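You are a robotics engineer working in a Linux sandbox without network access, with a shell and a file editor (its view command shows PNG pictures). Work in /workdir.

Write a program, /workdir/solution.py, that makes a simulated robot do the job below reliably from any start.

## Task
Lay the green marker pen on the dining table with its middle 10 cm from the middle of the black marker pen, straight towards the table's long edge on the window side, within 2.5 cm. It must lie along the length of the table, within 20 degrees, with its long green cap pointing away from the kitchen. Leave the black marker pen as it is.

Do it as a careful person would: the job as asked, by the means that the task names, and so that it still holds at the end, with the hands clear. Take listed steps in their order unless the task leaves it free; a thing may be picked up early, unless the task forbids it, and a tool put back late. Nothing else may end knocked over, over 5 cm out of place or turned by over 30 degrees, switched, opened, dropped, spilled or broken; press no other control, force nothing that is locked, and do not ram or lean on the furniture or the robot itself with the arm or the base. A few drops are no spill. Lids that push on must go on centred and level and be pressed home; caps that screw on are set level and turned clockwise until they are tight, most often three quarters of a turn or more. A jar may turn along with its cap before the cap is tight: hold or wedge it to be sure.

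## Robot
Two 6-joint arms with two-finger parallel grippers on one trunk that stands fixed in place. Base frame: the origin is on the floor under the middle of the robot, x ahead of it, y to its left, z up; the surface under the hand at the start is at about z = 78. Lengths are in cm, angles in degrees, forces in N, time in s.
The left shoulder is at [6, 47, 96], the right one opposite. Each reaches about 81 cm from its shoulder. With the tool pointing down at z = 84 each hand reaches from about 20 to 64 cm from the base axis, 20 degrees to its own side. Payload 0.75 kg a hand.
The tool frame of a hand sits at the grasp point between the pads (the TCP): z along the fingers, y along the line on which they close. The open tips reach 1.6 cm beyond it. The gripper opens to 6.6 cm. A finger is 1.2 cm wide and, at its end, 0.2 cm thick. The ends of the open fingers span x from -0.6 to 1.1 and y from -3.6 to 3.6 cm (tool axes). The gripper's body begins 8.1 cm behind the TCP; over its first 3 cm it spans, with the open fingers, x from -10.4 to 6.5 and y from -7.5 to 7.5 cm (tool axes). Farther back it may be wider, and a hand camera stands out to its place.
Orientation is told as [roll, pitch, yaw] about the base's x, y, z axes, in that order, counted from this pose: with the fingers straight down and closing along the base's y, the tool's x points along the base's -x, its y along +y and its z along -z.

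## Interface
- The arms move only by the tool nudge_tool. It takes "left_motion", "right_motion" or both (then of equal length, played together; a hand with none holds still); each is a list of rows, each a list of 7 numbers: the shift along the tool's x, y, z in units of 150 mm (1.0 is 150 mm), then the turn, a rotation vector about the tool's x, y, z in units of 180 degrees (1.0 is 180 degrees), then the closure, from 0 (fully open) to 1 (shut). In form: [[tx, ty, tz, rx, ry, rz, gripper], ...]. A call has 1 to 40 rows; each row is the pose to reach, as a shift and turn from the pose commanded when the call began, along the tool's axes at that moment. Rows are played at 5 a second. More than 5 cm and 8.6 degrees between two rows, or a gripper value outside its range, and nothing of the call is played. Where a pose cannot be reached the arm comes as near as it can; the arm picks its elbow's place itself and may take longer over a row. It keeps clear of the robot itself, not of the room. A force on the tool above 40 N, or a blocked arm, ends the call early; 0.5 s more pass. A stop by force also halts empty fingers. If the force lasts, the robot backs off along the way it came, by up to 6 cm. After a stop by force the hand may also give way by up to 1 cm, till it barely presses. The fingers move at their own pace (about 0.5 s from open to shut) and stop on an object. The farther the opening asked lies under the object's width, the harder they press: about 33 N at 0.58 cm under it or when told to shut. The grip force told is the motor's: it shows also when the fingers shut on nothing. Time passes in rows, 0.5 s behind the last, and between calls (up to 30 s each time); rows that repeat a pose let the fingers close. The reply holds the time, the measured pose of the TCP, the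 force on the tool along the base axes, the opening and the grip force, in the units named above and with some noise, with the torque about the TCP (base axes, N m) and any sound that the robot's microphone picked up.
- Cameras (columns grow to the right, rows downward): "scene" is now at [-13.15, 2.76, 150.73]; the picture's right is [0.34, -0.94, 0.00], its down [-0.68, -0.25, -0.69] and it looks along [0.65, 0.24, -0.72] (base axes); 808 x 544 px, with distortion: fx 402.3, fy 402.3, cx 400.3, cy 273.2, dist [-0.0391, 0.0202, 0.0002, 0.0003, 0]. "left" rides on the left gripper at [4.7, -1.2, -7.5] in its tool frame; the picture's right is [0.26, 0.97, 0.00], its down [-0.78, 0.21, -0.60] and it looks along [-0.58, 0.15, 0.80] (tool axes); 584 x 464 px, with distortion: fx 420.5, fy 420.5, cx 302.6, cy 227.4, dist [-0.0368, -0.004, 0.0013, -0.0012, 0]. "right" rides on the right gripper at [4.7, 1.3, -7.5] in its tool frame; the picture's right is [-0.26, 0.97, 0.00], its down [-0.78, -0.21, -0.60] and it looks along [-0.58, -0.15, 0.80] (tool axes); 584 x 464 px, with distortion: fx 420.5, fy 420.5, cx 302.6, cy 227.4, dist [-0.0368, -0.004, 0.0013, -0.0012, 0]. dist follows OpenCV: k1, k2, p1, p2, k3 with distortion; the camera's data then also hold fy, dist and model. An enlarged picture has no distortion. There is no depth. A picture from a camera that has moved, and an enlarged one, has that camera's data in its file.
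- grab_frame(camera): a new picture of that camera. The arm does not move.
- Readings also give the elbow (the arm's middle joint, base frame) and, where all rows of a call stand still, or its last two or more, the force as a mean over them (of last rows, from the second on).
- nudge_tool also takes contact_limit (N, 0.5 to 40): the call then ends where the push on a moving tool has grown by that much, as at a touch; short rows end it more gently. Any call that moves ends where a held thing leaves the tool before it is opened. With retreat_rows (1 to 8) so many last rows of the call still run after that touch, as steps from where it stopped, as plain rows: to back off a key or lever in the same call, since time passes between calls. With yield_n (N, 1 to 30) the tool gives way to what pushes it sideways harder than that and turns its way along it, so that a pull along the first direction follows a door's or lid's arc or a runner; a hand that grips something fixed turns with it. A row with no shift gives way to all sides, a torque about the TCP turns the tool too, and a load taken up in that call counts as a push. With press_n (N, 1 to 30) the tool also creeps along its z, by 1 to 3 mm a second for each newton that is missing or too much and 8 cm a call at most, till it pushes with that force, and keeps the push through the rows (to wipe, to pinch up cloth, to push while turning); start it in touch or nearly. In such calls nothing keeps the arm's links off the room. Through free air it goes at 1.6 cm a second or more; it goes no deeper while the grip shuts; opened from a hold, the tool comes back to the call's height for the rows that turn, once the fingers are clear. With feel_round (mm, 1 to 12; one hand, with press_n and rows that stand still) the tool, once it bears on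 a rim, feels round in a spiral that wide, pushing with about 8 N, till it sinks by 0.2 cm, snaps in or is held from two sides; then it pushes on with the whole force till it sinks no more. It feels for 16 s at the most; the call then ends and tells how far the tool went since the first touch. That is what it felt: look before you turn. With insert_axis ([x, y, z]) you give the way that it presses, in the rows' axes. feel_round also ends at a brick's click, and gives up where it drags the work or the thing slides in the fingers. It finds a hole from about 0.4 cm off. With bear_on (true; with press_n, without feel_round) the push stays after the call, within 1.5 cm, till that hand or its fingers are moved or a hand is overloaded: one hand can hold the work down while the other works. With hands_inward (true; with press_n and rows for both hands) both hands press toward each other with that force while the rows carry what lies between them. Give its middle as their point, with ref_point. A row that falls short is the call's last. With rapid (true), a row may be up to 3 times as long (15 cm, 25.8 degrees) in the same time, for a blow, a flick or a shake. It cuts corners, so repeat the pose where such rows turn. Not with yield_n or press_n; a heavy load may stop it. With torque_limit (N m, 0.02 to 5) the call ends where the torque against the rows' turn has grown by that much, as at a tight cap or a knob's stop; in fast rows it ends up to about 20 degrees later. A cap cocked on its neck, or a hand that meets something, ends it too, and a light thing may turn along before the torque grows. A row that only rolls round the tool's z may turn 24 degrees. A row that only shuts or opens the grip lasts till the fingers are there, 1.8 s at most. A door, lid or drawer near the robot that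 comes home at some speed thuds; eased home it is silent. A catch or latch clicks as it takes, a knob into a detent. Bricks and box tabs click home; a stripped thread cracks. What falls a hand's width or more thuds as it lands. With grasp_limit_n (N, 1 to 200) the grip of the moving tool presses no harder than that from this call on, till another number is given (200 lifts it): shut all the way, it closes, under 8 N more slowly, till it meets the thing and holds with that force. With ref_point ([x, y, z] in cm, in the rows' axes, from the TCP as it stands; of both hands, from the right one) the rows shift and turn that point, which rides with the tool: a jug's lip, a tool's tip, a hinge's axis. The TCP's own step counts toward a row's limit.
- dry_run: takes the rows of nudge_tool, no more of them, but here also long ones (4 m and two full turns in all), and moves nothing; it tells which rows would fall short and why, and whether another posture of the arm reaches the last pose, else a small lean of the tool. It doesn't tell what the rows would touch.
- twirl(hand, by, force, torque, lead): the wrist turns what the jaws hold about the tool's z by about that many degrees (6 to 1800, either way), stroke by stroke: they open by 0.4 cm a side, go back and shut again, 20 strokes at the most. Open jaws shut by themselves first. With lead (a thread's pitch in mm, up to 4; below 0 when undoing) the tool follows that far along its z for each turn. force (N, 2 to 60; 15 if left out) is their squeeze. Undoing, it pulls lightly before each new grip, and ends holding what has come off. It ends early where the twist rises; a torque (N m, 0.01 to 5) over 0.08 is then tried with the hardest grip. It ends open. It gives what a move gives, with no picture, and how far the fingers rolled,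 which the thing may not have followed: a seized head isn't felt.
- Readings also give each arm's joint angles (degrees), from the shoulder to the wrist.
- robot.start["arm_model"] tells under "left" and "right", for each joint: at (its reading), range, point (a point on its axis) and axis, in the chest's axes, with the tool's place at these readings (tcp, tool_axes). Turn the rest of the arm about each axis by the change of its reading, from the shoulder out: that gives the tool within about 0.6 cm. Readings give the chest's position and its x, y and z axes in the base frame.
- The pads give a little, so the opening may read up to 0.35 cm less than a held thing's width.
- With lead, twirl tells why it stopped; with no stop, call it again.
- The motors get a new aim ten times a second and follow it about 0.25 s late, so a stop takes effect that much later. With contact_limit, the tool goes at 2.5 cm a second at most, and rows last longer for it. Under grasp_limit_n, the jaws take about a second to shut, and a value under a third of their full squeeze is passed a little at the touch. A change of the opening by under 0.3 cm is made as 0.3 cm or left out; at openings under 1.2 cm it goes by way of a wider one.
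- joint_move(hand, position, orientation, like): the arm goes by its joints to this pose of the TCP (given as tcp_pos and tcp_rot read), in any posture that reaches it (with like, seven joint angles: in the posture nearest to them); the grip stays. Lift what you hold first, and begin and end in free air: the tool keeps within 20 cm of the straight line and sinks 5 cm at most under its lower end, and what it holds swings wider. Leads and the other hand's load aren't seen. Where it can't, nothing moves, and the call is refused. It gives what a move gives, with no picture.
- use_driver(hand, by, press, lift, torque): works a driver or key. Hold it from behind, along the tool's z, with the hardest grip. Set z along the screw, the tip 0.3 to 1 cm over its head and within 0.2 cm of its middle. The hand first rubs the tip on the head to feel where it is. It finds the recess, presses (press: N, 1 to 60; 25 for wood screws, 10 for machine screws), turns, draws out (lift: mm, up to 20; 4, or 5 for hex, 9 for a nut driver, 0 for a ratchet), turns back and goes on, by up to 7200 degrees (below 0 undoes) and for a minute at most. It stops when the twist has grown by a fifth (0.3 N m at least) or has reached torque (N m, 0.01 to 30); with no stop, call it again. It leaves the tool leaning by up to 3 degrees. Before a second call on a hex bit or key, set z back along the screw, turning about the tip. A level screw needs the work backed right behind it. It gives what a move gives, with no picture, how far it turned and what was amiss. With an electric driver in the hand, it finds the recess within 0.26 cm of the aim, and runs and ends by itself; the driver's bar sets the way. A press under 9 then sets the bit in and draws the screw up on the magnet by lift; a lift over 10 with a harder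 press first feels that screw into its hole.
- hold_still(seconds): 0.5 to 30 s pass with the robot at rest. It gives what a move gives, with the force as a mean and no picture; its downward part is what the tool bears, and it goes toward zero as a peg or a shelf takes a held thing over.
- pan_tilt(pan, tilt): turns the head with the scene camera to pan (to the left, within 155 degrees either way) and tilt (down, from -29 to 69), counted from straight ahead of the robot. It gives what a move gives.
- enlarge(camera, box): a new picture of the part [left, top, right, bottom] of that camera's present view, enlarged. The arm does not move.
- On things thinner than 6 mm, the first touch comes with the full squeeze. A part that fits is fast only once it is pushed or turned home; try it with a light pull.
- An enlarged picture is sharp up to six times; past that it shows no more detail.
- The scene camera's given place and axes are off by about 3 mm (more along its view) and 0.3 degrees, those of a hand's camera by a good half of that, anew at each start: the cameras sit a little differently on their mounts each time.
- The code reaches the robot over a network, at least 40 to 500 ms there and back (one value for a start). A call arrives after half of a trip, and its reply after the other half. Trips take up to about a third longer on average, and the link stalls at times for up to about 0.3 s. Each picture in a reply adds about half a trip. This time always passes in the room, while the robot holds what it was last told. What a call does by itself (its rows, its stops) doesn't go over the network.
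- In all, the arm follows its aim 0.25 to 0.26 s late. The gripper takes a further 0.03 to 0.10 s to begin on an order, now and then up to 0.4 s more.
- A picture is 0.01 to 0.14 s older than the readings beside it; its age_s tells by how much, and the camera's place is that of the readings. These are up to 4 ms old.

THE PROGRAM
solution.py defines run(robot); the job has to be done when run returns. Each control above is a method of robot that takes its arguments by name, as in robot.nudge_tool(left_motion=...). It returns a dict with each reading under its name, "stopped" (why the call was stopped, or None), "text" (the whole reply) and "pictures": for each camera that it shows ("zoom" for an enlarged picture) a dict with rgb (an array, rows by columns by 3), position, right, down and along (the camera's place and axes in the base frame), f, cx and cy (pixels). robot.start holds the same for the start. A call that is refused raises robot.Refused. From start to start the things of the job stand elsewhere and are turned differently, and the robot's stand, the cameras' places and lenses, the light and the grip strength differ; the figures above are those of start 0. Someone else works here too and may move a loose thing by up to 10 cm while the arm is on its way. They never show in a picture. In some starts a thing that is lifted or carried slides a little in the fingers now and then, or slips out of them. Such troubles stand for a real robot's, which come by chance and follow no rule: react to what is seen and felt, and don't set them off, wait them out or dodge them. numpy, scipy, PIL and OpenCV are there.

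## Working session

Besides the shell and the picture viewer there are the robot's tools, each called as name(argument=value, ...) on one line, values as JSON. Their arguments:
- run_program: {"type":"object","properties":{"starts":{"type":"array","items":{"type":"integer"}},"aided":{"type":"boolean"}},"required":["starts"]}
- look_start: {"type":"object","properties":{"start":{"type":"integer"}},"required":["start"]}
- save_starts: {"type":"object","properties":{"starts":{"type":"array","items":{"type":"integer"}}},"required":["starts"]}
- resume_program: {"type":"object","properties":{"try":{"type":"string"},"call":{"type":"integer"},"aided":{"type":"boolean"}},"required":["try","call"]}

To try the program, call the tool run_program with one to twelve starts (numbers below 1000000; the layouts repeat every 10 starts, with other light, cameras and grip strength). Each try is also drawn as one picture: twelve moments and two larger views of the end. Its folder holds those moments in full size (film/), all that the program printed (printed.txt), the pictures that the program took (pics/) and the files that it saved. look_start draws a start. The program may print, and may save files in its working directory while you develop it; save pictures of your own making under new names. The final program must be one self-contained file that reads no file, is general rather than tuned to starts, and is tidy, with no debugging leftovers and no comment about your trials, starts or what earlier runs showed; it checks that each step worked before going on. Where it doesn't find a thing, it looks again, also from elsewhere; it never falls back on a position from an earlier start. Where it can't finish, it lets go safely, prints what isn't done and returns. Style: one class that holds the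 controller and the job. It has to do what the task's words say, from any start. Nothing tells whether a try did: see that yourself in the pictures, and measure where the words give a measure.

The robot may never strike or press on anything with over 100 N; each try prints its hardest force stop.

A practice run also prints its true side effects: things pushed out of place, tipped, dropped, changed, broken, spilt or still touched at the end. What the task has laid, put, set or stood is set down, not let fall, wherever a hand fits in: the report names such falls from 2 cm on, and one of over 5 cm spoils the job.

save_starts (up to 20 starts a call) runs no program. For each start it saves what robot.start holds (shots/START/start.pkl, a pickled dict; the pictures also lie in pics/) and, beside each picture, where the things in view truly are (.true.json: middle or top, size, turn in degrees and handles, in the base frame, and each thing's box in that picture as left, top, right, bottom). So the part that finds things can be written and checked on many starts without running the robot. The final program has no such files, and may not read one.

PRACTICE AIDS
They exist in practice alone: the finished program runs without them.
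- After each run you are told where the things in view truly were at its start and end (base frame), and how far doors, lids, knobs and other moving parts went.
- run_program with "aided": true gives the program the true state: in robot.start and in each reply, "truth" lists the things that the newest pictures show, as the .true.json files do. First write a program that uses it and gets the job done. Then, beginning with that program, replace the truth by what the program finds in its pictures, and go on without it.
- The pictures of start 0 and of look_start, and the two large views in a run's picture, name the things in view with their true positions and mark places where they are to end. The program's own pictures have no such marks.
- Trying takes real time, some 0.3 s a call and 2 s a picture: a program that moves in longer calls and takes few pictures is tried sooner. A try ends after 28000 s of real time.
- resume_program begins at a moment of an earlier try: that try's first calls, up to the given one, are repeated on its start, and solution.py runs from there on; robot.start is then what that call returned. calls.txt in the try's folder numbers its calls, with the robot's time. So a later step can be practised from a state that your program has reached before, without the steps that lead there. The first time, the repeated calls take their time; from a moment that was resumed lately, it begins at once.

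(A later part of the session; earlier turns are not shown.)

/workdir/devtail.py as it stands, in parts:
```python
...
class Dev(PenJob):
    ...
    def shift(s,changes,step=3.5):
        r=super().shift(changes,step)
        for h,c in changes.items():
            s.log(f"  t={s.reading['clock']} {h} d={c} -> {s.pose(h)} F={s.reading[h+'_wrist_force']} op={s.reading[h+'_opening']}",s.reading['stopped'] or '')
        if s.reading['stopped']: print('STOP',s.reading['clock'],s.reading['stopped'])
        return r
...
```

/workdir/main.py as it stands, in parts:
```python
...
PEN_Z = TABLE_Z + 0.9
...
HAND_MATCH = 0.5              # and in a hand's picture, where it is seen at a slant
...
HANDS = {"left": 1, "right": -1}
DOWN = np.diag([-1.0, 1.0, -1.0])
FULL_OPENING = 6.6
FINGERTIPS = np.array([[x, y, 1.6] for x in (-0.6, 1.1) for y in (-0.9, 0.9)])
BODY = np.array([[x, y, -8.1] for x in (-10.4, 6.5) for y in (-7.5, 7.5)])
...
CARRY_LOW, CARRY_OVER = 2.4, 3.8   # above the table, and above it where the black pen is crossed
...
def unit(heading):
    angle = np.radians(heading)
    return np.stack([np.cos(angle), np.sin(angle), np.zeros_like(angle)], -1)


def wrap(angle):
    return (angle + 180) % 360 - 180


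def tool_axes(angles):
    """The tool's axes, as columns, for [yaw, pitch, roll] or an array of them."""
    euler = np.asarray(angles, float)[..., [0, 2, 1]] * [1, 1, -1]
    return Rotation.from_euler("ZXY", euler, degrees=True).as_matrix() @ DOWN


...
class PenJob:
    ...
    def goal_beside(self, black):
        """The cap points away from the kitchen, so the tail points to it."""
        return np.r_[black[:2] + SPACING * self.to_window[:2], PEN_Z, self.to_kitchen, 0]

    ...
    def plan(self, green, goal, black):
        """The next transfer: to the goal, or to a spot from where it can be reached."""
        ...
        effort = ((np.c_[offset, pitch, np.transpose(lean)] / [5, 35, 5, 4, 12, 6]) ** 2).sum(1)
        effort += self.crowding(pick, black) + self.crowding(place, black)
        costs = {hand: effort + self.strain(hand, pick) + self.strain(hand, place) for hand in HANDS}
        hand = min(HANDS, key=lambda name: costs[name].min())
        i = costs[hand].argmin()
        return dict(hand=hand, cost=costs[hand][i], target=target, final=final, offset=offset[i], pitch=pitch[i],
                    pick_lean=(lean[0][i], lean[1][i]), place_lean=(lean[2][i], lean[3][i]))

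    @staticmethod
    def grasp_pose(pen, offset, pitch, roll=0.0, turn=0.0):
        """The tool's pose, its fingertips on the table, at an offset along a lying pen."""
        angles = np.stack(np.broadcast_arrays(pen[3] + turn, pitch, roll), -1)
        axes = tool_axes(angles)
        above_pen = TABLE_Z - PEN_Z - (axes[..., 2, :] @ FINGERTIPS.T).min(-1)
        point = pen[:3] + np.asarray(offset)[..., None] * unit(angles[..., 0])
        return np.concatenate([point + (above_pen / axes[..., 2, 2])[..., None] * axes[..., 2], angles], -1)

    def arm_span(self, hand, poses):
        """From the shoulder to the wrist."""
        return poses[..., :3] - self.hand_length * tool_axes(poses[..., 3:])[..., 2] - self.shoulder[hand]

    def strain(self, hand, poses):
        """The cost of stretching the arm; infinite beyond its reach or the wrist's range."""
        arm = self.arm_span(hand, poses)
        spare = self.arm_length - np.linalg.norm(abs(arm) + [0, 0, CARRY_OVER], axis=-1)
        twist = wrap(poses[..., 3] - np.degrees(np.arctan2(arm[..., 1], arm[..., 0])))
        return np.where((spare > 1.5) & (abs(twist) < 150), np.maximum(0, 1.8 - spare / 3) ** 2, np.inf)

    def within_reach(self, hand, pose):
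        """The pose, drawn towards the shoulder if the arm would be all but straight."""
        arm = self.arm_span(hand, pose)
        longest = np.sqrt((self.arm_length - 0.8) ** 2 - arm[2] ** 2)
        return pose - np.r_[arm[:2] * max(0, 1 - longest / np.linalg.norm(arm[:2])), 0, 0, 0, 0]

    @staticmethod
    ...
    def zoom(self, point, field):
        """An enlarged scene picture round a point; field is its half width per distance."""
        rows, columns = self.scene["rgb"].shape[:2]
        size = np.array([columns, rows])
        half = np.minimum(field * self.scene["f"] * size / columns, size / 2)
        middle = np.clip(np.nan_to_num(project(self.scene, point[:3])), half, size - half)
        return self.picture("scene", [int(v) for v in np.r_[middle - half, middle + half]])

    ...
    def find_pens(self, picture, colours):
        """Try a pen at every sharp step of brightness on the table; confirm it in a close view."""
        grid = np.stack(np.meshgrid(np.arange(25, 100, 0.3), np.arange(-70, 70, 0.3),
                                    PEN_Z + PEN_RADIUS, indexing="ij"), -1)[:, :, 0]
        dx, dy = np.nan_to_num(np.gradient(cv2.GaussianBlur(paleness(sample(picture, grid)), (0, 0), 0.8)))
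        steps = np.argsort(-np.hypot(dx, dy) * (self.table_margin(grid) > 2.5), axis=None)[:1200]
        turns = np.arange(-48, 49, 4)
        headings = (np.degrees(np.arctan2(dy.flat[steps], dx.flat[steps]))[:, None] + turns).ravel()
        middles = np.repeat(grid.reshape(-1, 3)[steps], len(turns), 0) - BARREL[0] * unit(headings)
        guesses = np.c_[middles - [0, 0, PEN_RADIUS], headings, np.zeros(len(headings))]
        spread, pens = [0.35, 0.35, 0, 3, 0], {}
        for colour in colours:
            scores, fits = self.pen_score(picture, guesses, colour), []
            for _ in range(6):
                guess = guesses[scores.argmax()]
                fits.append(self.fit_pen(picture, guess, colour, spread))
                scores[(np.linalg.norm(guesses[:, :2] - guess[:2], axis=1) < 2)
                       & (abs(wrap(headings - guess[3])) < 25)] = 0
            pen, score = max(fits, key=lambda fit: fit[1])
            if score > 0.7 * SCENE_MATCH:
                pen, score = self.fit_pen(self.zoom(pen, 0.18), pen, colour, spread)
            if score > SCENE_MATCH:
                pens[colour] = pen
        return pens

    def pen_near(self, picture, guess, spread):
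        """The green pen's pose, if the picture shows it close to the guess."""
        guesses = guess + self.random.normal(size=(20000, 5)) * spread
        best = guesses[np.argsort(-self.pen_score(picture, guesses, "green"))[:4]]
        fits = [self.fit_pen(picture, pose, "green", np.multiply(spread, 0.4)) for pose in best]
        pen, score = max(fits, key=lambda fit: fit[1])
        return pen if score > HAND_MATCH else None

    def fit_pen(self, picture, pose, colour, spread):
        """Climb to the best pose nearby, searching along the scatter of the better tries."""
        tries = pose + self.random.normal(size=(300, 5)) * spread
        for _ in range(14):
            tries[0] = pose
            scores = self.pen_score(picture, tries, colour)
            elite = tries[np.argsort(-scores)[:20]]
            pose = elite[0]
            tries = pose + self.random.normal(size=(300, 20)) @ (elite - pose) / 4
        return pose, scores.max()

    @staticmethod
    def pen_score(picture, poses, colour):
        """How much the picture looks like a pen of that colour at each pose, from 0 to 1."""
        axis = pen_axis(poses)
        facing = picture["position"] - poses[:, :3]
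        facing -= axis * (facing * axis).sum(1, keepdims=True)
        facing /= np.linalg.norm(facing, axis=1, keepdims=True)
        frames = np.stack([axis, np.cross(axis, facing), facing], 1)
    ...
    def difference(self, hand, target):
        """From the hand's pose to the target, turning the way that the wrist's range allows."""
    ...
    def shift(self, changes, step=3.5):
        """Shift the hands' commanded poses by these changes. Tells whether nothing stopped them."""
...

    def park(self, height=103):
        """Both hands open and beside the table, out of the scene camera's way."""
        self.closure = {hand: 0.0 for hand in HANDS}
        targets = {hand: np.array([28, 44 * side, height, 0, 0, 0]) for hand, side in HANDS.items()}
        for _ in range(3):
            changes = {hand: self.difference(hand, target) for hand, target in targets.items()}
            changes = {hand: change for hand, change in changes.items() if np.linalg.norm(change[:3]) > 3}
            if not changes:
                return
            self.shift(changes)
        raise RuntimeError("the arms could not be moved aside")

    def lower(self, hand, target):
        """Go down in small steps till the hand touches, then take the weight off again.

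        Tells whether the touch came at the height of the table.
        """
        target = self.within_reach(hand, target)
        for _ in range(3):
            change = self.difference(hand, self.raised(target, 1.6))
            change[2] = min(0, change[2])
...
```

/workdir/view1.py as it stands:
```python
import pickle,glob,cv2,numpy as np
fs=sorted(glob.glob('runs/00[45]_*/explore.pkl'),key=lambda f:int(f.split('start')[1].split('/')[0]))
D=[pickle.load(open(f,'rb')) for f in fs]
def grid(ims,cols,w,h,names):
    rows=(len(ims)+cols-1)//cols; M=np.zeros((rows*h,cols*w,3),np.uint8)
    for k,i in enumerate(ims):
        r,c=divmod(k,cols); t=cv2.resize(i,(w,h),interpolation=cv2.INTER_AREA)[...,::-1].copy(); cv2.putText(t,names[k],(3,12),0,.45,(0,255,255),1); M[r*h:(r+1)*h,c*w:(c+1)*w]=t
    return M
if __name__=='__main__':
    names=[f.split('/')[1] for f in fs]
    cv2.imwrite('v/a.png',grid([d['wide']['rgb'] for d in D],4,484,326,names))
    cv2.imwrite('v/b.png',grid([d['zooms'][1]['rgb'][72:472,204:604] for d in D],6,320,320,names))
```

View /workdir/runs/007_start24/film.png

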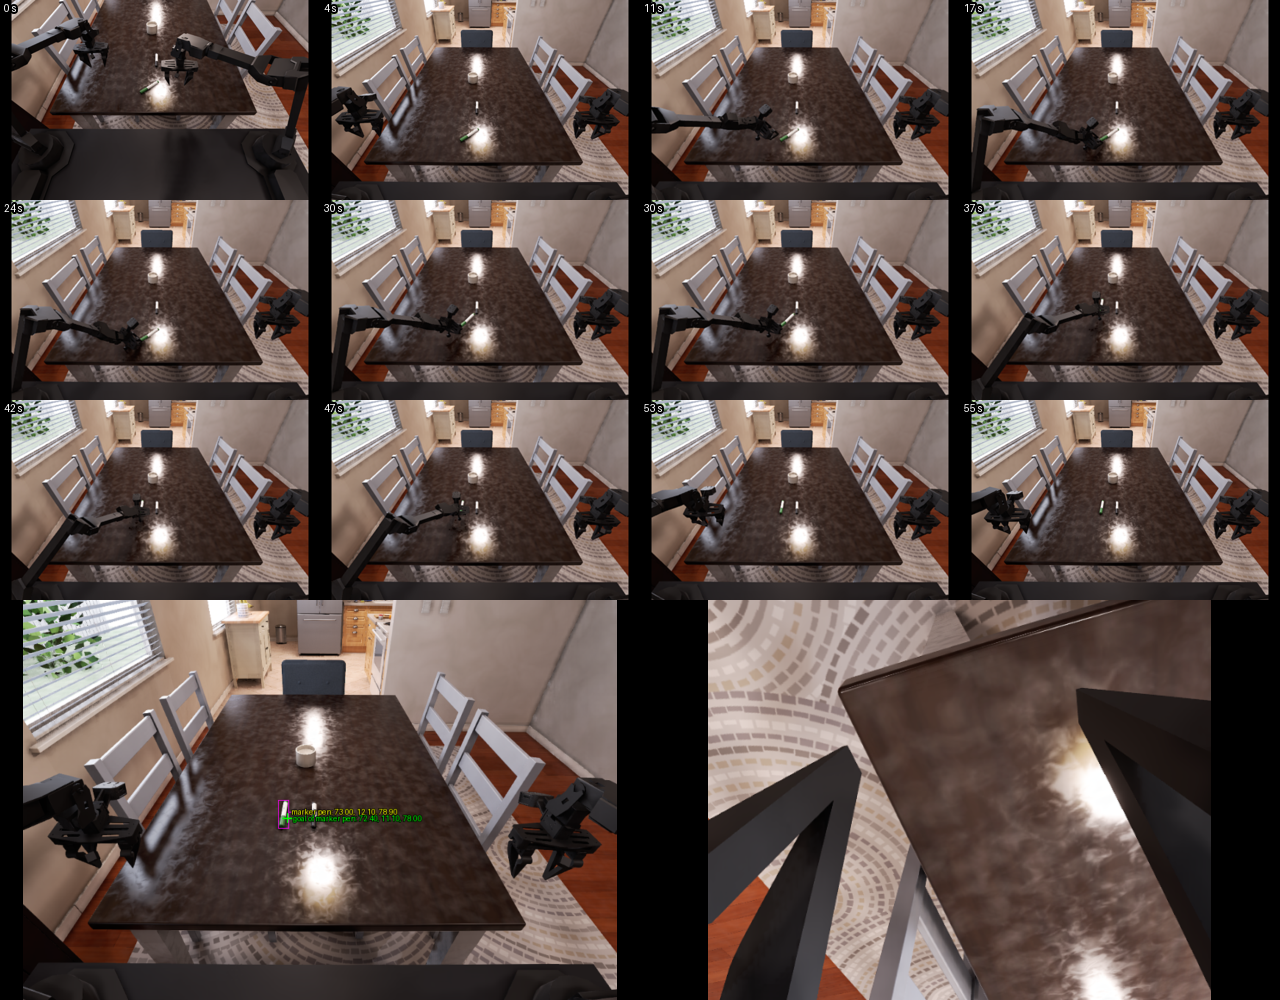

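```bash
cd /workdir && python3 -c "
import pickle,numpy as np
np.set_printoptions(precision=2,suppress=True,linewidth=200)
for r in ['007_start24','006_start4','007_start23']:
    P=pickle.load(open(f'runs/{r}/pics.pkl','rb'))
    print(r)
    for p in P: print(p['camera'],p['reading'].get('clock'),p['reading'].get('left_joint angles'),p['reading'].get('left_elbow'),p['reading'].get('right_joint angles'))
s=pickle.load(open('shots/0/start.pkl','rb'))
for h in ('left','right'):
  for k,v in s['arm_model'][h].items(): print(h,k,v)
"
sed -i "s/        if s.reading\['stopped'\]: print('STOP'/        s.log('     J',[s.reading[h+'_joint angles'] for h in changes], [l for l in s.reading['text'].split('\\\\n') if not l.startswith(('left_','right_','clock','chest','head'))])\n&/" devtail.py; sed -n 14,22p devtail.py; cat main.py devtail.py > solution.py
```

```text
007_start24
scene 2.8 [8.3, -25.5, 0.0, 120.5, 0.0, 84.7, 8.4] [-1.5, 48.12, 125.59] [7.3, -25.3, 0.0, 121.6, 0.8, 84.0, 7.2]
scene 2.8 [8.3, -25.5, 0.0, 120.5, 0.0, 84.7, 8.4] [-1.5, 48.12, 125.59] [7.3, -25.3, 0.0, 121.6, 0.8, 84.0, 7.2]
scene 2.8 [8.3, -25.5, 0.0, 120.5, 0.0, 84.7, 8.4] [-1.5, 48.12, 125.59] [7.3, -25.3, 0.0, 121.6, 0.8, 84.0, 7.2]
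scene 2.8 [8.3, -25.5, 0.0, 120.5, 0.0, 84.7, 8.4] [-1.5, 48.12, 125.59] [7.3, -25.3, 0.0, 121.6, 0.8, 84.0, 7.2]
left 13.1 [41.1, 23.0, 0.0, 118.9, 140.5, 9.7, -147.4] [19.01, 35.68, 121.31] [7.0, -25.6, 0.0, 121.9, 0.9, 84.1, 7.1]
scene 23.7 [41.1, 31.1, 0.0, 114.7, 140.4, 13.2, -149.5] [21.5, 33.38, 118.59] [7.0, -25.7, 0.0, 122.0, 0.9, 84.2, 7.0]
scene 23.7 [41.1, 31.1, 0.0, 114.7, 140.4, 13.2, -149.5] [21.5, 33.38, 118.59] [7.0, -25.7, 0.0, 122.0, 0.9, 84.2, 7.0]
left 30.3 [38.6, 31.6, 0.0, 103.2, 157.4, 0.7, -157.3] [22.21, 34.02, 118.41] [6.9, -25.8, 0.0, 122.0, 0.9, 84.2, 7.0]
006_start4
scene 3.1 [7.3, -24.9, 0.0, 120.3, 0.5, 84.6, 7.3] [-1.2, 47.9, 125.68] [7.8, -25.3, 0.0, 120.4, 0.8, 84.8, 7.6]
scene 3.1 [7.3, -24.9, 0.0, 120.3, 0.5, 84.6, 7.3] [-1.2, 47.9, 125.68] [7.8, -25.3, 0.0, 120.4, 0.8, 84.8, 7.6]
scene 3.1 [7.3, -24.9, 0.0, 120.3, 0.5, 84.6, 7.3] [-1.2, 47.9, 125.68] [7.8, -25.3, 0.0, 120.4, 0.8, 84.8, 7.6]
scene 3.1 [7.3, -24.9, 0.0, 120.3, 0.5, 84.6, 7.3] [-1.2, 47.9, 125.68] [7.8, -25.3, 0.0, 120.4, 0.8, 84.8, 7.6]
left 13.4 [43.9, 22.8, 0.0, 114.7, 53.6, 4.2, -57.8] [18.29, 35.09, 121.29] [7.5, -25.5, 0.0, 120.7, 0.8, 85.0, 7.5]
left 30.0 [41.7, 29.7, 0.0, 104.1, 45.7, 10.0, -54.1] [20.9, 33.68, 119.1] [7.4, -25.8, 0.0, 120.8, 0.9, 85.1, 7.5]
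left 35.6 [35.7, 66.4, 0.0, 30.8, -25.0, 49.0, 48.4] [30.31, 29.6, 102.61] [7.4, -25.8, 0.0, 120.8, 0.9, 85.1, 7.5]
scene 58.1 [6.2, -28.1, 0.0, 121.4, 1.5, 84.2, 6.2] [-2.8, 48.01, 125.29] [7.4, -26.0, 0.0, 120.8, 0.9, 85.1, 7.4]
scene 58.1 [6.2, -28.1, 0.0, 121.4, 1.5, 84.2, 6.2] [-2.8, 48.01, 125.29] [7.4, -26.0, 0.0, 120.8, 0.9, 85.1, 7.4]
scene 58.1 [6.2, -28.1, 0.0, 121.4, 1.5, 84.2, 6.2] [-2.8, 48.01, 125.29] [7.4, -26.0, 0.0, 120.8, 0.9, 85.1, 7.4]
007_start23
scene 2.8 [7.5, -25.1, 0.0, 120.8, 0.6, 85.2, 7.2] [-1.29, 48.0, 125.69] [7.9, -25.0, 0.0, 120.4, 0.3, 85.1, 7.6]
scene 2.8 [7.5, -25.1, 0.0, 120.8, 0.6, 85.2, 7.2] [-1.29, 48.0, 125.69] [7.9, -25.0, 0.0, 120.4, 0.3, 85.1, 7.6]
scene 2.8 [7.5, -25.1, 0.0, 120.8, 0.6, 85.2, 7.2] [-1.29, 48.0, 125.69] [7.9, -25.0, 0.0, 120.4, 0.3, 85.1, 7.6]
scene 2.8 [7.5, -25.1, 0.0, 120.8, 0.6, 85.2, 7.2] [-1.29, 48.0, 125.69] [7.9, -25.0, 0.0, 120.4, 0.3, 85.1, 7.6]
left 14.6 [39.8, 44.7, 0.0, 68.6, 9.6, 37.5, -17.1] [25.52, 30.81, 113.09] [7.6, -25.2, 0.0, 120.8, 0.4, 85.1, 7.5]
scene 26.0 [39.5, 52.6, 0.0, 61.9, 13.5, 37.2, -25.4] [27.21, 29.5, 109.5] [7.5, -25.4, 0.0, 120.9, 0.4, 85.1, 7.5]
scene 26.0 [39.5, 52.6, 0.0, 61.9, 13.5, 37.2, -25.4] [27.21, 29.5, 109.5] [7.5, -25.4, 0.0, 120.9, 0.4, 85.1, 7.5]
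left 34.6 [60.1, 48.1, 0.0, 63.5, -32.6, 55.1, 76.2] [19.1, 24.21, 111.59] [7.5, -25.5, 0.0, 120.9, 0.4, 85.1, 7.5]
scene 54.2 [5.1, -25.5, 0.0, 120.1, 2.8, 84.7, 4.2] [-1.5, 47.71, 125.59] [7.2, -25.7, 0.0, 120.8, 0.7, 85.2, 7.2]
scene 54.2 [5.1, -25.5, 0.0, 120.1, 2.8, 84.7, 4.2] [-1.5, 47.71, 125.59] [7.2, -25.7, 0.0, 120.8, 0.7, 85.2, 7.2]
scene 54.2 [5.1, -25.5, 0.0, 120.1, 2.8, 84.7, 4.2] [-1.5, 47.71, 125.59] [7.2, -25.7, 0.0, 120.8, 0.7, 85.2, 7.2]
right 61.9 [4.5, -25.7, 0.0, 120.3, 2.9, 84.9, 3.9] [-1.6, 47.59, 125.61] [59.1, 46.0, 0.0, 62.3, -23.8, 57.9, 62.8]
scene 70.5 [4.5, -25.8, 0.0, 120.4, 2.9, 84.9, 3.9] [-1.7, 47.61, 125.6] [59.0, 54.5, 0.0, 56.0, -24.2, 57.2, 66.1]
scene 70.5 [4.5, -25.8, 0.0, 120.4, 2.9, 84.9, 3.9] [-1.7, 47.61, 125.6] [59.0, 54.5, 0.0, 56.0, -24.2, 57.2, 66.1]
right 77.9 [4.5, -25.9, 0.0, 120.4, 3.0, 84.9, 3.9] [-1.7, 47.61, 125.6] [40.5, 48.5, 0.0, 64.3, -20.6, 49.9, 51.5]
scene 101.9 [4.4, -26.2, 0.0, 120.4, 3.0, 85.0, 3.9] [-1.92, 47.61, 125.5] [6.9, -27.3, 0.0, 120.6, 1.5, 84.7, 7.1]
scene 101.9 [4.4, -26.2, 0.0, 120.4, 3.0, 85.0, 3.9] [-1.92, 47.61, 125.5] [6.9, -27.3, 0.0, 120.6, 1.5, 84.7, 7.1]
scene 101.9 [4.4, -26.2, 0.0, 120.4, 3.0, 85.0, 3.9] [-1.92, 47.61, 125.5] [6.9, -27.3, 0.0, 120.6, 1.5, 84.7, 7.1]
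left at [45.09, 25.13, 0.01, 71.07, -0.04, 84.69, 44.93]
left range [[-175.0, 175.0], [-104.0, 70.0], [0.0, 0.0], [2.0, 178.0], [-175.0, 175.0], [-105.0, 126.0], [-175.0, 175.0]]
left point [[6.0, 47.0, -4.8], [6.0, 47.0, 0.0], [6.0, 47.0, 0.0], [18.8, 34.16, 24.63], [32.84, 20.08, 22.47], [39.86, 13.04, 21.39], [39.75, 13.16, 10.92]]
left axis [[0.0, 0.0, -1.0], [0.7082, 0.706, 0.0], [0.0, 0.0, 0.0], [0.7082, 0.706, 0.0], [-0.7019, 0.7041, 0.1079], [0.7083, 0.706, 0.0007], [0.0105, -0.0114, 0.9999]]
left slides [False, False, False, False, False, False, False]
left tcp [39.66, 13.26, 1.42]
left tool_axes [[-1.0, 0.0021, 0.0097], [0.0022, 0.9999, 0.0114], [-0.0097, 0.0114, -0.9999]]
right at [50.5, 9.15, 0.0, 74.73, -0.1, 96.67, 50.48]
right range [[-175.0, 175.0], [-104.0, 70.0], [0.0, 0.0], [2.0, 178.0], [-175.0, 175.0], [-105.0, 126.0], [-175.0, 175.0]]
right point [[6.0, -47.0, -4.81], [6.0, -47.0, 0.0], [6.0, -47.0, 0.0], [12.77, -38.78, 28.67], [25.42, -23.44, 30.8], [31.75, -15.77, 31.87], [31.7, -15.85, 21.4]]
right axis [[0.0, 0.0, 1.0], [-0.7716, 0.6361, 0.0], [0.0, 0.0, 0.0], [-0.7716, 0.6361, 0.0], [0.6324, 0.7672, 0.1066], [-0.7715, 0.6362, -0.0018], [-0.0047, -0.0085, -1.0]]
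right slides [False, False, False, False, False, False, False]
right tcp [31.66, -15.94, 11.9]
right tool_axes [[-1.0, 0.0006, 0.0039], [0.0006, 1.0, -0.0085], [-0.0039, -0.0085, -1.0]]
        return p
    def shift(s,changes,step=3.5):
        r=super().shift(changes,step)
        for h,c in changes.items():
            s.log(f"  t={s.reading['clock']} {h} d={c} -> {s.pose(h)} F={s.reading[h+'_wrist_force']} op={s.reading[h+'_opening']}",s.reading['stopped'] or '')
        s.log('     J',[s.reading[h+'_joint angles'] for h in changes], [l for l in s.reading['text'].split('\n') if not l.startswith(('left_','right_','clock','chest','head'))])
        if s.reading['stopped']: print('STOP',s.reading['clock'],s.reading['stopped'])
        return r
    def set_opening(s,h,o):
```

run_program(starts=[24])

```text
start 24: the program ran to its end; ended at 50 s after 40 calls; force stops 0; side effects: none; picture: runs/008_start24/film.png
truly, at the start (base frame, cm): marker pen middle [47.6, 5.2, 78.9], turned 130.0 degrees; marker pen middle [72.4, 1.1, 78.9], turned -180.0 degrees
truly, at the end (base frame, cm): marker pen middle [72.3, 10.8, 78.9], turned 179.0 degrees
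T [ 47.88   5.47 -50.43] [72.84  1.34 -0.03] left -5.0 45.0 [ 0.  0.  0. -4.] [72.84 11.34  0.  ]
Not done: the green pen is not known to lie in its place; the arms could not be moved aside.
```

```bash
cd /workdir && grep -v "    fit" runs/008_start24/log.txt | cut -c1-420
```

```text
  t=2.8 left d=[-17.49  13.96   4.26   0.1    0.6   -0.3 ] -> [ 28.21  43.76 103.03   0.1    0.3    0.  ] F=[11.8, -3.2, 3.7] op=6.59 
  t=2.8 right d=[ -6.41 -35.8    5.48  -0.1    0.4    0.7 ] -> [ 28.11 -43.88 102.43  -0.    -0.3    0.8 ] F=[11.4, 1.6, 3.7] op=6.59 
     J [[8.3, -25.5, 0.0, 120.5, 0.0, 84.7, 8.4], [7.3, -25.3, 0.0, 121.6, 0.8, 84.0, 7.2]] ["left joints allow a turn about the tool's z of: [180.0, -160.0]", "right joints allow a turn about the tool's z of: [160.0, -180.0]"]
  pic 0 scene None
  pic 1 scene [174, 171, 659, 498]
  pic 2 scene [300, 314, 451, 416]
  pic 3 scene [320, 241, 471, 342]
PLAN [ 47.88   5.47  78.9  -50.43   0.  ] [72.84  1.34 78.9  -0.03  0.  ] {'hand': 'left', 'cost': np.float64(4.15373574032617), 'target': array([72.84, 11.34, 78.9 ,  0.  ,  0.  ]), 'final': True, 'offset': np.float64(-5.0), 'pitch': np.float64(45.0), 'pick_lean': (np.float64(0.0), np.float64(0.0)), 'place_lean': (np.float64(0.0), np.float64(-4.0))}
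  t=11.9 left d=[ 13.59 -30.93 -13.59 -50.53  44.7    0.  ] -> [ 41.39  13.41  89.8  -51.17  44.8    0.64] F=[-8.1, 7.8, 5.0] op=6.59 
     J [[40.6, 12.8, 0.0, 118.8, 60.3, 8.0, -68.0]] ["left joints allow a turn about the tool's z of: [110.0, -250.0]"]
  t=13.5 left d=[ 0.41 -0.58 -6.36  0.73  0.2  -0.64] -> [ 42.15  12.59  83.78 -49.76  45.8    0.14] F=[0.5, -1.1, 4.2] op=6.59 
     J [[41.2, 22.9, 0.0, 118.9, 140.0, 9.4, -146.5]] ["left joints allow a turn about the tool's z of: [30.0, -320.0]"]
  pic 4 left None
NEAR [-0.51 -0.49 -0.79 -2.72 -1.26] [0.77]
  t=15.4 left d=[ 1.62 -2.8  -2.95 -3.4  -0.8  -0.14] -> [ 43.37  10.01  80.36 -52.65  44.2   -0.36] F=[-8.9, 8.1, 6.3] op=4.8 
     J [[41.7, 31.3, 0.0, 111.4, 128.4, 10.0, -136.5]] ["left joints allow a turn about the tool's z of: [40.0, -310.0]"]
  t=16.1 left d=[ 0.16 -0.09 -0.35 -0.15  0.24  0.11] -> [ 43.55   9.74  79.97 -53.01  44.4   -0.21] F=[-7.0, 7.7, 8.5] op=4.8 
     J [[41.8, 32.2, 0.0, 110.7, 129.9, 10.4, -138.3]] ["left joints allow a turn about the tool's z of: [40.0, -310.0]"]
  t=16.9 left d=[ 0.    0.   -0.35 -0.    0.    0.  ] -> [ 43.64   9.67  79.74 -53.04  44.6   -0.14] F=[-7.6, 8.2, 8.8] op=4.8 
     J [[41.8, 32.8, 0.0, 110.5, 131.9, 10.8, -140.5]] ["left joints allow a turn about the tool's z of: [40.0, -320.0]"]
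  t=17.6 left d=[ 0.    0.   -0.35 -0.    0.    0.  ] -> [ 43.76   9.56  79.72 -53.17  45.    -0.07] F=[-8.2, 8.8, 13.0] op=4.8 
     J [[41.8, 33.0, 0.0, 110.3, 133.5, 11.1, -142.1]] ["left joints allow a turn about the tool's z of: [30.0, -320.0]"]
  t=18.4 left d=[ 0.    0.   -0.35  0.   -0.    0.  ] -> [ 43.82   9.49  79.72 -53.1   45.3    0.  ] F=[-10.1, 11.1, 15.6] op=4.77 
     J [[41.8, 33.1, 0.0, 110.2, 135.0, 11.3, -143.6]] ["left joints allow a turn about the tool's z of: [30.0, -320.0]"]
  t=19.2 left d=[0.   0.   0.68 0.   0.   0.  ] -> [ 43.82   9.48  79.72 -53.4   45.1   -0.  ] F=[-4.4, 6.2, 5.8] op=4.82 
     J [[41.7, 33.2, 0.0, 110.1, 132.8, 11.3, -141.8]] ["left joints allow a turn about the tool's z of: [40.0, -320.0]"]
LOWER True [ 43.77   9.79  79.23 -53.16  45.     0.  ] [ 0.05 -0.31  0.49 -0.24  0.1  -0.  ]
  grip 0 1.88 29.2 [ 43.82   9.45  79.72 -53.15  45.    -0.35] [-4.3, 4.4, 4.2] None
  pic 5 scene [249, 193, 541, 390]
  pic 6 scene [320, 241, 471, 342]
CARRY from [ 43.82   9.45  79.72 -53.15  45.    -0.35]
  t=24.8 left d=[0.  0.  3.6 0.  0.  0. ] -> [ 43.4    9.73  81.29 -53.25  43.01  -1.02] F=[5.6, -3.3, -9.9] op=1.88 
     J [[41.7, 30.2, 0.0, 110.0, 105.6, 8.9, -113.7]] ["left joints allow a turn about the tool's z of: [60.0, -290.0]"]
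  t=26.4 left d=[ 6.05  0.18  0.25 12.39  1.99  0.76] -> [ 49.37   9.68  83.45 -41.29  46.4   -0.28] F=[-7.7, 8.3, 9.7] op=1.88 
     J [[40.5, 32.6, 0.0, 101.4, 111.8, 0.8, -112.1]] ["left joints allow a turn about the tool's z of: [130.0, -350.0]"]
  t=27.9 left d=[ 5.71  0.68 -0.79 12.71 -1.4   0.1 ] -> [ 55.24  10.34  82.84 -28.4   45.1    0.  ] F=[-10.8, 10.1, 5.5] op=1.88 
     J [[39.1, 39.6, 0.0, 88.1, 135.3, -10.8, -128.2]] ["left joints allow a turn about the tool's z of: [50.0, -300.0]"]
  t=29.5 left d=[ 5.48  0.48 -0.54 12.11 -0.1  -0.09] -> [ 60.56  10.92  82.24 -16.41  45.1   -0.21] F=[-14.5, 14.2, 5.3] op=1.88 
     J [[38.0, 48.0, 0.0, 72.8, 136.3, -22.0, -122.7]] ["left joints allow a turn about the tool's z of: [50.0, -300.0]"]
  t=31.0 left d=[ 5.79  0.35 -0.3  12.41 -0.1   0.21] -> [66.46 11.21 81.61 -3.96 44.9   0.14] F=[-22.6, 18.5, 4.5] op=1.88 
     J [[36.9, 62.4, 0.0, 44.8, 142.6, -39.2, -124.8]] ["left joints allow a turn about the tool's z of: [50.0, -300.0]"]
CARRY end True
  pic 7 left None
NEAR None None
INHAND -5.0 -5.0
  t=32.3 left d=[-0.11  0.06 -0.78 -0.04  0.1  -0.14] -> [66.52 11.21 81.41 -3.81 45.1  -0.21] F=[5.3, -5.1, 4.0] op=1.88 
     J [[36.9, 62.7, 0.0, 44.7, 142.2, -38.8, -124.1]] ["left joints allow a turn about the tool's z of: [50.0, -300.0]"]
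  t=33.1 left d=[-0.    0.   -0.35 -0.   -0.    0.  ] -> [66.49 11.26 80.83 -3.78 44.9  -0.28] F=[-8.7, 6.6, 5.6] op=1.88 
     J [[36.8, 63.1, 0.0, 44.9, 142.2, -38.4, -123.8]] ["left joints allow a turn about the tool's z of: [50.0, -300.0]"]
  t=33.9 left d=[-0.    0.   -0.35 -0.    0.    0.  ] -> [66.41 11.38 80.24 -3.67 44.6  -0.07] F=[-18.7, 14.8, 5.7] op=1.88 
     J [[36.8, 63.6, 0.0, 44.9, 142.0, -38.4, -123.6]] ["left joints allow a turn about the tool's z of: [50.0, -300.0]"]
  t=34.6 left d=[-0.   -0.   -0.35 -0.    0.    0.  ] -> [66.41 11.4  79.92 -3.63 44.5   0.07] F=[-21.0, 16.1, 7.5] op=1.88 
     J [[36.8, 64.0, 0.0, 44.7, 141.9, -38.4, -123.5]] ["left joints allow a turn about the tool's z of: [50.0, -290.0]"]
  t=35.4 left d=[-0.   -0.   -0.35 -0.    0.   -0.  ] -> [66.45 11.34 79.8  -3.7  44.6   0.  ] F=[-20.4, 15.6, 7.0] op=1.88 
     J [[36.8, 64.3, 0.0, 44.5, 141.7, -38.2, -123.3]] ["left joints allow a turn about the tool's z of: [50.0, -290.0]"]
  t=36.1 left d=[-0.   -0.   -0.35 -0.    0.    0.  ] -> [66.65 11.24 79.8  -3.71 45.1  -0.21] F=[-18.4, 14.1, 9.4] op=1.88 
     J [[36.8, 64.7, 0.0, 43.9, 141.4, -37.9, -123.0]] ["left joints allow a turn about the tool's z of: [50.0, -290.0]"]
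  t=36.9 left d=[-0.    0.   -0.35 -0.   -0.    0.  ] -> [66.73 11.14 79.8  -3.73 45.4  -0.42] F=[-11.8, 8.5, 8.6] op=1.88 
     J [[36.8, 64.8, 0.0, 43.9, 141.0, -37.5, -122.6]] ["left joints allow a turn about the tool's z of: [50.0, -290.0]"]
  t=37.6 left d=[-0.    0.   -0.35 -0.   -0.    0.  ] -> [66.79 11.13 79.79 -3.87 45.7  -0.56] F=[-16.3, 12.3, 11.6] op=1.88 
     J [[36.8, 64.9, 0.0, 43.9, 140.6, -37.2, -122.2]] ["left joints allow a turn about the tool's z of: [50.0, -290.0]"]
  t=38.4 left d=[0.  0.  1.2 0.  0.  0. ] -> [66.74 11.11 79.79 -3.96 45.3  -0.35] F=[-13.8, 11.5, 4.9] op=1.88 
     J [[36.8, 65.0, 0.0, 43.5, 141.4, -37.7, -123.2]] ["left joints allow a turn about the tool's z of: [50.0, -290.0]"]
LOWER True [66.35 11.27 79.23 -4.   45.    0.  ] [ 0.39 -0.16  0.56  0.04  0.3  -0.35]
  grip 4.68 4.68 0.0 [66.6  10.81 79.84 -4.23 45.2  -0.42] [-4.9, 4.2, 4.4] None
  t=42.5 left d=[0. 0. 4. 0. 0. 0.] -> [66.19 11.39 80.69 -3.78 43.01  0.88] F=[13.0, -11.0, -8.7] op=4.7 
     J [[36.9, 63.6, 0.0, 43.3, 144.6, -41.1, -126.9]] ["left joints allow a turn about the tool's z of: [40.0, -300.0]"]
  t=44.1 left d=[ 0.41 -0.58  3.15 -0.44  2.2  -1.3 ] -> [66.59 11.08 83.7  -3.98 45.   -0.28] F=[8.9, -8.0, -7.8] op=4.7 
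     J [[36.9, 60.8, 0.0, 43.8, 144.5, -41.0, -127.0]] ["left joints allow a turn about the tool's z of: [40.0, -300.0]"]
  t=45.0 left d=[ 0.01 -0.27  6.14 -0.24  0.2  -0.14] -> [66.59 10.92 89.69 -4.44 45.   -0.14] F=[-0.1, 1.1, -8.3] op=4.7 
     J [[36.9, 56.9, 0.0, 40.0, 149.1, -47.3, -133.6]] ["left joints allow a turn about the tool's z of: [40.0, -300.0]"]
  t=48.2 left d=[-38.59  33.08  13.31   4.44 -45.     0.14] -> [ 36.04  36.87 101.08  -0.54  12.2   -0.2 ] F=[12.6, -6.5, 1.3] op=6.59 
     J [[21.2, -14.4, 0.0, 115.8, 175.6, -67.2, -158.0]] ['left hand out of reach, approached as far as the arm can: row 13 (row 13: joint 4 at its end (1 is at the shoulder); short by 1.2 cm and 3.0 degrees)', "left joints allow a turn about the tool's z of: [10.0, -330.0]"]
  t=49.3 left d=[ -8.04   7.13   1.92   0.54 -12.2    0.2 ] -> [ 32.31  39.63 102.24  -0.04   8.     1.88] F=[8.8, -4.4, 0.1] op=6.59 
     J [[18.8, -20.3, 0.0, 118.4, 175.5, -75.1, -160.5]] ['left hand out of reach, approached as far as the arm can: row 2 (row 2: joint 4 at its end (1 is at the shoulder); short by 1.0 cm and 3.0 degrees)', "left joints allow a turn about the tool's z of: [10.0, -330.0]"]
  t=50.2 left d=[-4.31  4.37  0.76  0.04 -8.   -1.88] -> [ 30.23  41.66 102.43   0.28   4.81   3.29] F=[12.7, -6.2, 2.8] op=6.59 
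     J [[16.0, -23.1, 0.0, 120.1, 175.5, -79.4, -163.1]] ['left hand out of reach, approached as far as the arm can: row 2 (row 2: joint 4 at its end (1 is at the shoulder); short by 3.1 cm and 6.0 degrees)', "left joints allow a turn about the tool's z of: [10.0, -330.0]"]
```

```bash
cd /workdir && python3 - <<'EOF'
s=open('main.py').read()
old=s[s.index("    def strain(self, hand, poses):"):s.index("    def within_reach(self, hand, pose):")]
new='''    def strain(self, hand, poses):
        """The cost of a stretched arm or a straight wrist; infinite beyond their safe range."""
        arm, fingers = self.arm_span(hand, poses), tool_axes(poses[:, 3:])[:, :, 2]
        spare = self.arm_length - np.linalg.norm(abs(arm) + [0, 0, CARRY_OVER], axis=1)
        bearing = np.degrees(np.arctan2(arm[:, 1], arm[:, 0]))
        span = np.linalg.norm(arm, axis=1)
        forearm_dip = np.arccos(np.minimum(span / self.arm_length, 1)) - np.arcsin(arm[:, 2] / span)
        # The sine of the wrist's bend below the forearm. Through zero, the forearm would roll over.
        bend = -fingers[:, 2] * np.cos(forearm_dip) - (fingers * unit(bearing)).sum(1) * np.sin(forearm_dip)
        cost = np.maximum(0, 1.8 - spare / 3) ** 2 + np.maximum(0, 2 - bend / 0.18) ** 2
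        return np.where((spare > 1.5) & (bend > 0.17) & (abs(wrap(poses[:, 3] - bearing)) < 150), cost, np.inf)

'''
s=s.replace(old,new)

old=s[s.index("    def pen_near(self, picture, guess, spread):"):s.index("    @staticmethod\n    def pen_score")]
new='''    def pen_near(self, picture, guess, spread):
        """The green pen's pose, if the picture shows it close to the guess."""
        def score(poses):
            return self.pen_score(picture, poses, "green") - 0.01 * (((poses - guess) / spread) ** 2).sum(1)

        guesses = guess + self.random.normal(size=(20000, 5)) * spread
        fits = [self.climb(score, pose, np.multiply(spread, 0.4)) for pose in guesses[np.argsort(-score(guesses))[:4]]]
        pen = max(fits, key=lambda fit: fit[1])[0]
        return pen if self.pen_score(picture, pen[None], "green")[0] > HAND_MATCH else None

    def fit_pen(self, picture, guess, colour):
        """The best pose of a lying pen near the guess, and its score."""
        return self.climb(lambda poses: self.pen_score(picture, poses, colour), guess, [0.35, 0.35, 0, 3, 0])

    def climb(self, score, pose, spread):
        """Climb to the best pose nearby, searching along the scatter of the better tries."""
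        tries = pose + self.random.normal(size=(300, 5)) * spread
        for _ in range(14):
            tries[0] = pose
            scores = score(tries)
            elite = tries[np.argsort(-scores)[:20]]
            pose = elite[0]
            tries = pose + self.random.normal(size=(300, 20)) @ (elite - pose) / 4
        return pose, scores.max()

'''
s=s.replace(old,new)
s=s.replace("        spread, pens = [0.35, 0.35, 0, 3, 0], {}\n","        pens = {}\n")
s=s.replace("self.fit_pen(picture, guess, colour, spread))","self.fit_pen(picture, guess, colour))")
s=s.replace("self.fit_pen(self.zoom(pen, 0.18), pen, colour, spread)","self.fit_pen(self.zoom(pen, 0.18), pen, colour)")

old=s[s.index("    def park(self, height=103):"):s.index("    def lower(self, hand, target):")]
new='''    def park(self, height=103):
        """Both hands open and beside the table, out of the scene camera's way."""
        self.closure = {hand: 0.0 for hand in HANDS}
        targets = {hand: np.array([28, 44 * side, height, 0, 0, 0]) for hand, side in HANDS.items()}

        def remaining():
            changes = {hand: self.difference(hand, target) for hand, target in targets.items()}
            return {hand: change for hand, change in changes.items() if np.linalg.norm(change[:3]) > 3}

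        for _ in range(2):
            if remaining():
                self.shift(remaining())
        for hand in remaining():
            # A joint is at its end: go by the joints, back to the posture of the start.
            self.reading = self.robot.joint_move(hand=hand, position=targets[hand][:3].tolist(), orientation=[0, 0, 0],
                                                 like=self.robot.start[f"{hand}_joint angles"])
        if remaining():
            raise RuntimeError("the arms could not be moved aside")

'''
s=s.replace(old,new)
open('main.py','w').write(s)
EOF
cat t4.py; cat main.py devtail.py > solution.py
```

```text
from view1 import *
from main import *
import time,types
np.set_printoptions(precision=1,suppress=True)
st=pickle.load(open('shots/0/start.pkl','rb'))
def prep(p): return dict(p,log=np.log(cv2.GaussianBlur(np.float32(p["rgb"]),(0,0),0.7)+15))
class T(PenJob):
    def zoom(s,p,f):
        k=int(np.argmin([np.hypot(*(p[:2]-np.array(l))) for l in s.d['lay']])); return prep(s.d['zooms'][k])
    def fit_pen(s,*a):
        r=super().fit_pen(*a); s.fits.append((a[2],r)); return r
if __name__=='__main__':
  for f,d in zip(fs,D):
    j=T(types.SimpleNamespace(start=st)); j.d=d; j.fits=[]; j.scene=prep(d['scene'])
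    ok=j.fit_table(),j.find_window()
    pens=j.find_pens(prep(d['wide']),('green','black'))
    s=f"{f.split('/')[1]} {bool(ok[0] and ok[1])} {j.to_kitchen:.1f}"
    for k,c in enumerate(('green','black')):
        F=[r for cc,r in j.fits if cc==c]
        s+=f" {c} {pens[c][:2]-d['lay'][k]} {F[-1][1]:.2f} other {max([r[1] for r in F if np.linalg.norm(r[0][:2]-pens[c][:2])>2]+[0]):.2f}"
    t=time.time(); p=j.plan(pens['green'],j.goal_beside(pens['black']),pens['black'])
    s+=f" | {p['hand']} {p['offset']} {p['pitch']} {np.r_[p['pick_lean'],p['place_lean']]} {p['target'][[0,1,3]]} c={p['cost']:.1f} {time.time()-t:.1f}s"
    print(s)
```

```bash
cd /workdir && python3 - <<'EOF'
s=open('main.py').read()
old=s[s.index("            # A joint is at its end"):s.index("        if remaining():\n            raise")]
new='''            # A joint is at its end: go by the joints instead.
            self.reading = self.robot.joint_move(hand=hand, position=targets[hand][:3].tolist(),
                                                 orientation=[0, 0, 0], like=PLAIN_POSTURE)
'''
s=s.replace(old,new)
s=s.replace("FULL_OPENING = 6.6\n","PLAIN_POSTURE = [0, 0, 0, 90, 0, 90, 0]   # joint angles, the forearm and the hand not rolled\nFULL_OPENING = 6.6\n")
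open('main.py','w').write(s)
EOF
cat main.py devtail.py > solution.py
cat > t8.py <<'EOF'
from main import *
import pickle,types,time
np.set_printoptions(precision=1,suppress=True,linewidth=200)
st=pickle.load(open('shots/0/start.pkl','rb'))
L=[((44.3,6.4),(71.4,-29.1)),((51.6,6.1),(56.2,-9.1)),((45.1,-10.1),(49.1,-32.5)),((55.1,2.6),(57.5,-22.6)),((47.6,5.2),(72.4,1.1)),((58,19.2),(65.8,-21)),((45.2,-1),(56.3,-35.6)),((51.2,-2.6),(64.8,-24)),((51,0.2),(69.2,-24.6)),((51.1,5.7),(62,-28.1))]
j=PenJob(types.SimpleNamespace(start=st))
j.table_edges=[(np.array([0,1,0.]),56),(np.array([0,-1,0.]),56),(np.array([-1,0,0.]),-33)]
j.to_window=np.array([0,1,0.]); j.to_kitchen=0
def chain(g,b):
    s=''
    for k in range(4):
        p=j.plan(g,j.goal_beside(b),b)
        if p is None: return s+' NONE'
        s+=f" | {p['hand']} {p['offset']} {p['pitch']} {np.r_[p['pick_lean'],p['place_lean']]} {p['target'][[0,1,3]]} c={p['cost']:.1f}"
        if p['final']: return s
        g=p['target']
    return s
if __name__=='__main__':
  for i,(g,b) in enumerate(L):
    t=time.time()
    print(i,chain(np.r_[g,PEN_Z,-50,0],np.r_[b,PEN_Z,0,0]),round(time.time()-t,1))
  print('4+',chain(np.r_[47.9,5.5,PEN_Z,-50,0],np.r_[73.2,0.5,PEN_Z,0,0]))
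EOF
python3 t8.py; tail -8 runs/008_start24/calls.txt
```

```text
0  | left 0.0 15.0 [0. 0. 0. 0.] [46.  4.  0.] c=0.2 | right -4.0 40.0 [0. 0. 0. 0.] [ 71.4 -19.1   0. ] c=2.0 4.8
1  | left -4.0 30.0 [ 0.  0. -6.  0.] [56.2  0.9  0. ] c=2.0 1.0
2  | right 0.0 0.0 [0. 0. 0. 0.] [ 49.1 -22.5   0. ] c=0.0 1.7
3  | left -2.0 25.0 [0. 0. 0. 0.] [46.  0.  0.] c=0.7 | right -1.0 25.0 [0. 0. 0. 0.] [ 57.5 -12.6   0. ] c=0.6 4.1
4  | left -1.0 10.0 [0. 0. 0. 0.] [50.  8.  0.] c=0.2 | left -5.0 40.0 [ 0.  0. -6. -4.] [72.4 11.1  0. ] c=4.0 5.6
5  | left 0.0 15.0 [0. 0. 0. 0.] [46.  4.  0.] c=0.2 | right -4.0 40.0 [0. 0. 0. 0.] [ 65.8 -11.    0. ] c=2.0 4.5
6  | right 0.0 -5.0 [6. 0. 6. 0.] [ 56.3 -25.6   0. ] c=3.0 1.6
7  | left -1.0 30.0 [0. 0. 0. 0.] [46.  0.  0.] c=0.8 | right -2.0 35.0 [0. 0. 0. 0.] [ 64.8 -14.    0. ] c=1.2 4.8
8  | left -1.0 25.0 [0. 0. 0. 0.] [46.  0.  0.] c=0.6 | right -2.0 40.0 [0. 0. 6. 0.] [ 69.2 -14.6   0. ] c=2.0 4.9
9  | left -1.0 25.0 [0. 0. 0. 0.] [46.  0.  0.] c=0.6 | right -1.0 25.0 [0. 0. 0. 0.] [ 62.  -18.1   0. ] c=0.6 4.5
4+  | left -1.0 10.0 [0. 0. 0. 0.] [50.  8.  0.] c=0.2 | left -5.0 40.0 [  0.   0. -12.   0.] [73.2 10.5  0. ] c=4.7
33 38.4 s nudge_tool
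34 41.0 s nudge_tool
35 42.5 s nudge_tool
36 44.1 s nudge_tool
37 45.0 s nudge_tool
38 48.2 s nudge_tool
39 49.3 s nudge_tool
40 50.2 s nudge_tool
```

resume_program(try="008_start24", call=37)

```text
start 24: the program ran to its end; ended at 57 s after 8 calls; force stops 0; side effects: none; picture: runs/009_start24/film.png
truly, at the start (base frame, cm): marker pen middle [47.6, 5.2, 78.9], turned 130.0 degrees; marker pen middle [72.4, 1.1, 78.9], turned -180.0 degrees
truly, at the end (base frame, cm): marker pen middle [72.3, 10.8, 78.9], turned 179.0 degrees
Done: the green pen lies 0.4 cm and 1 degrees from its goal.
```

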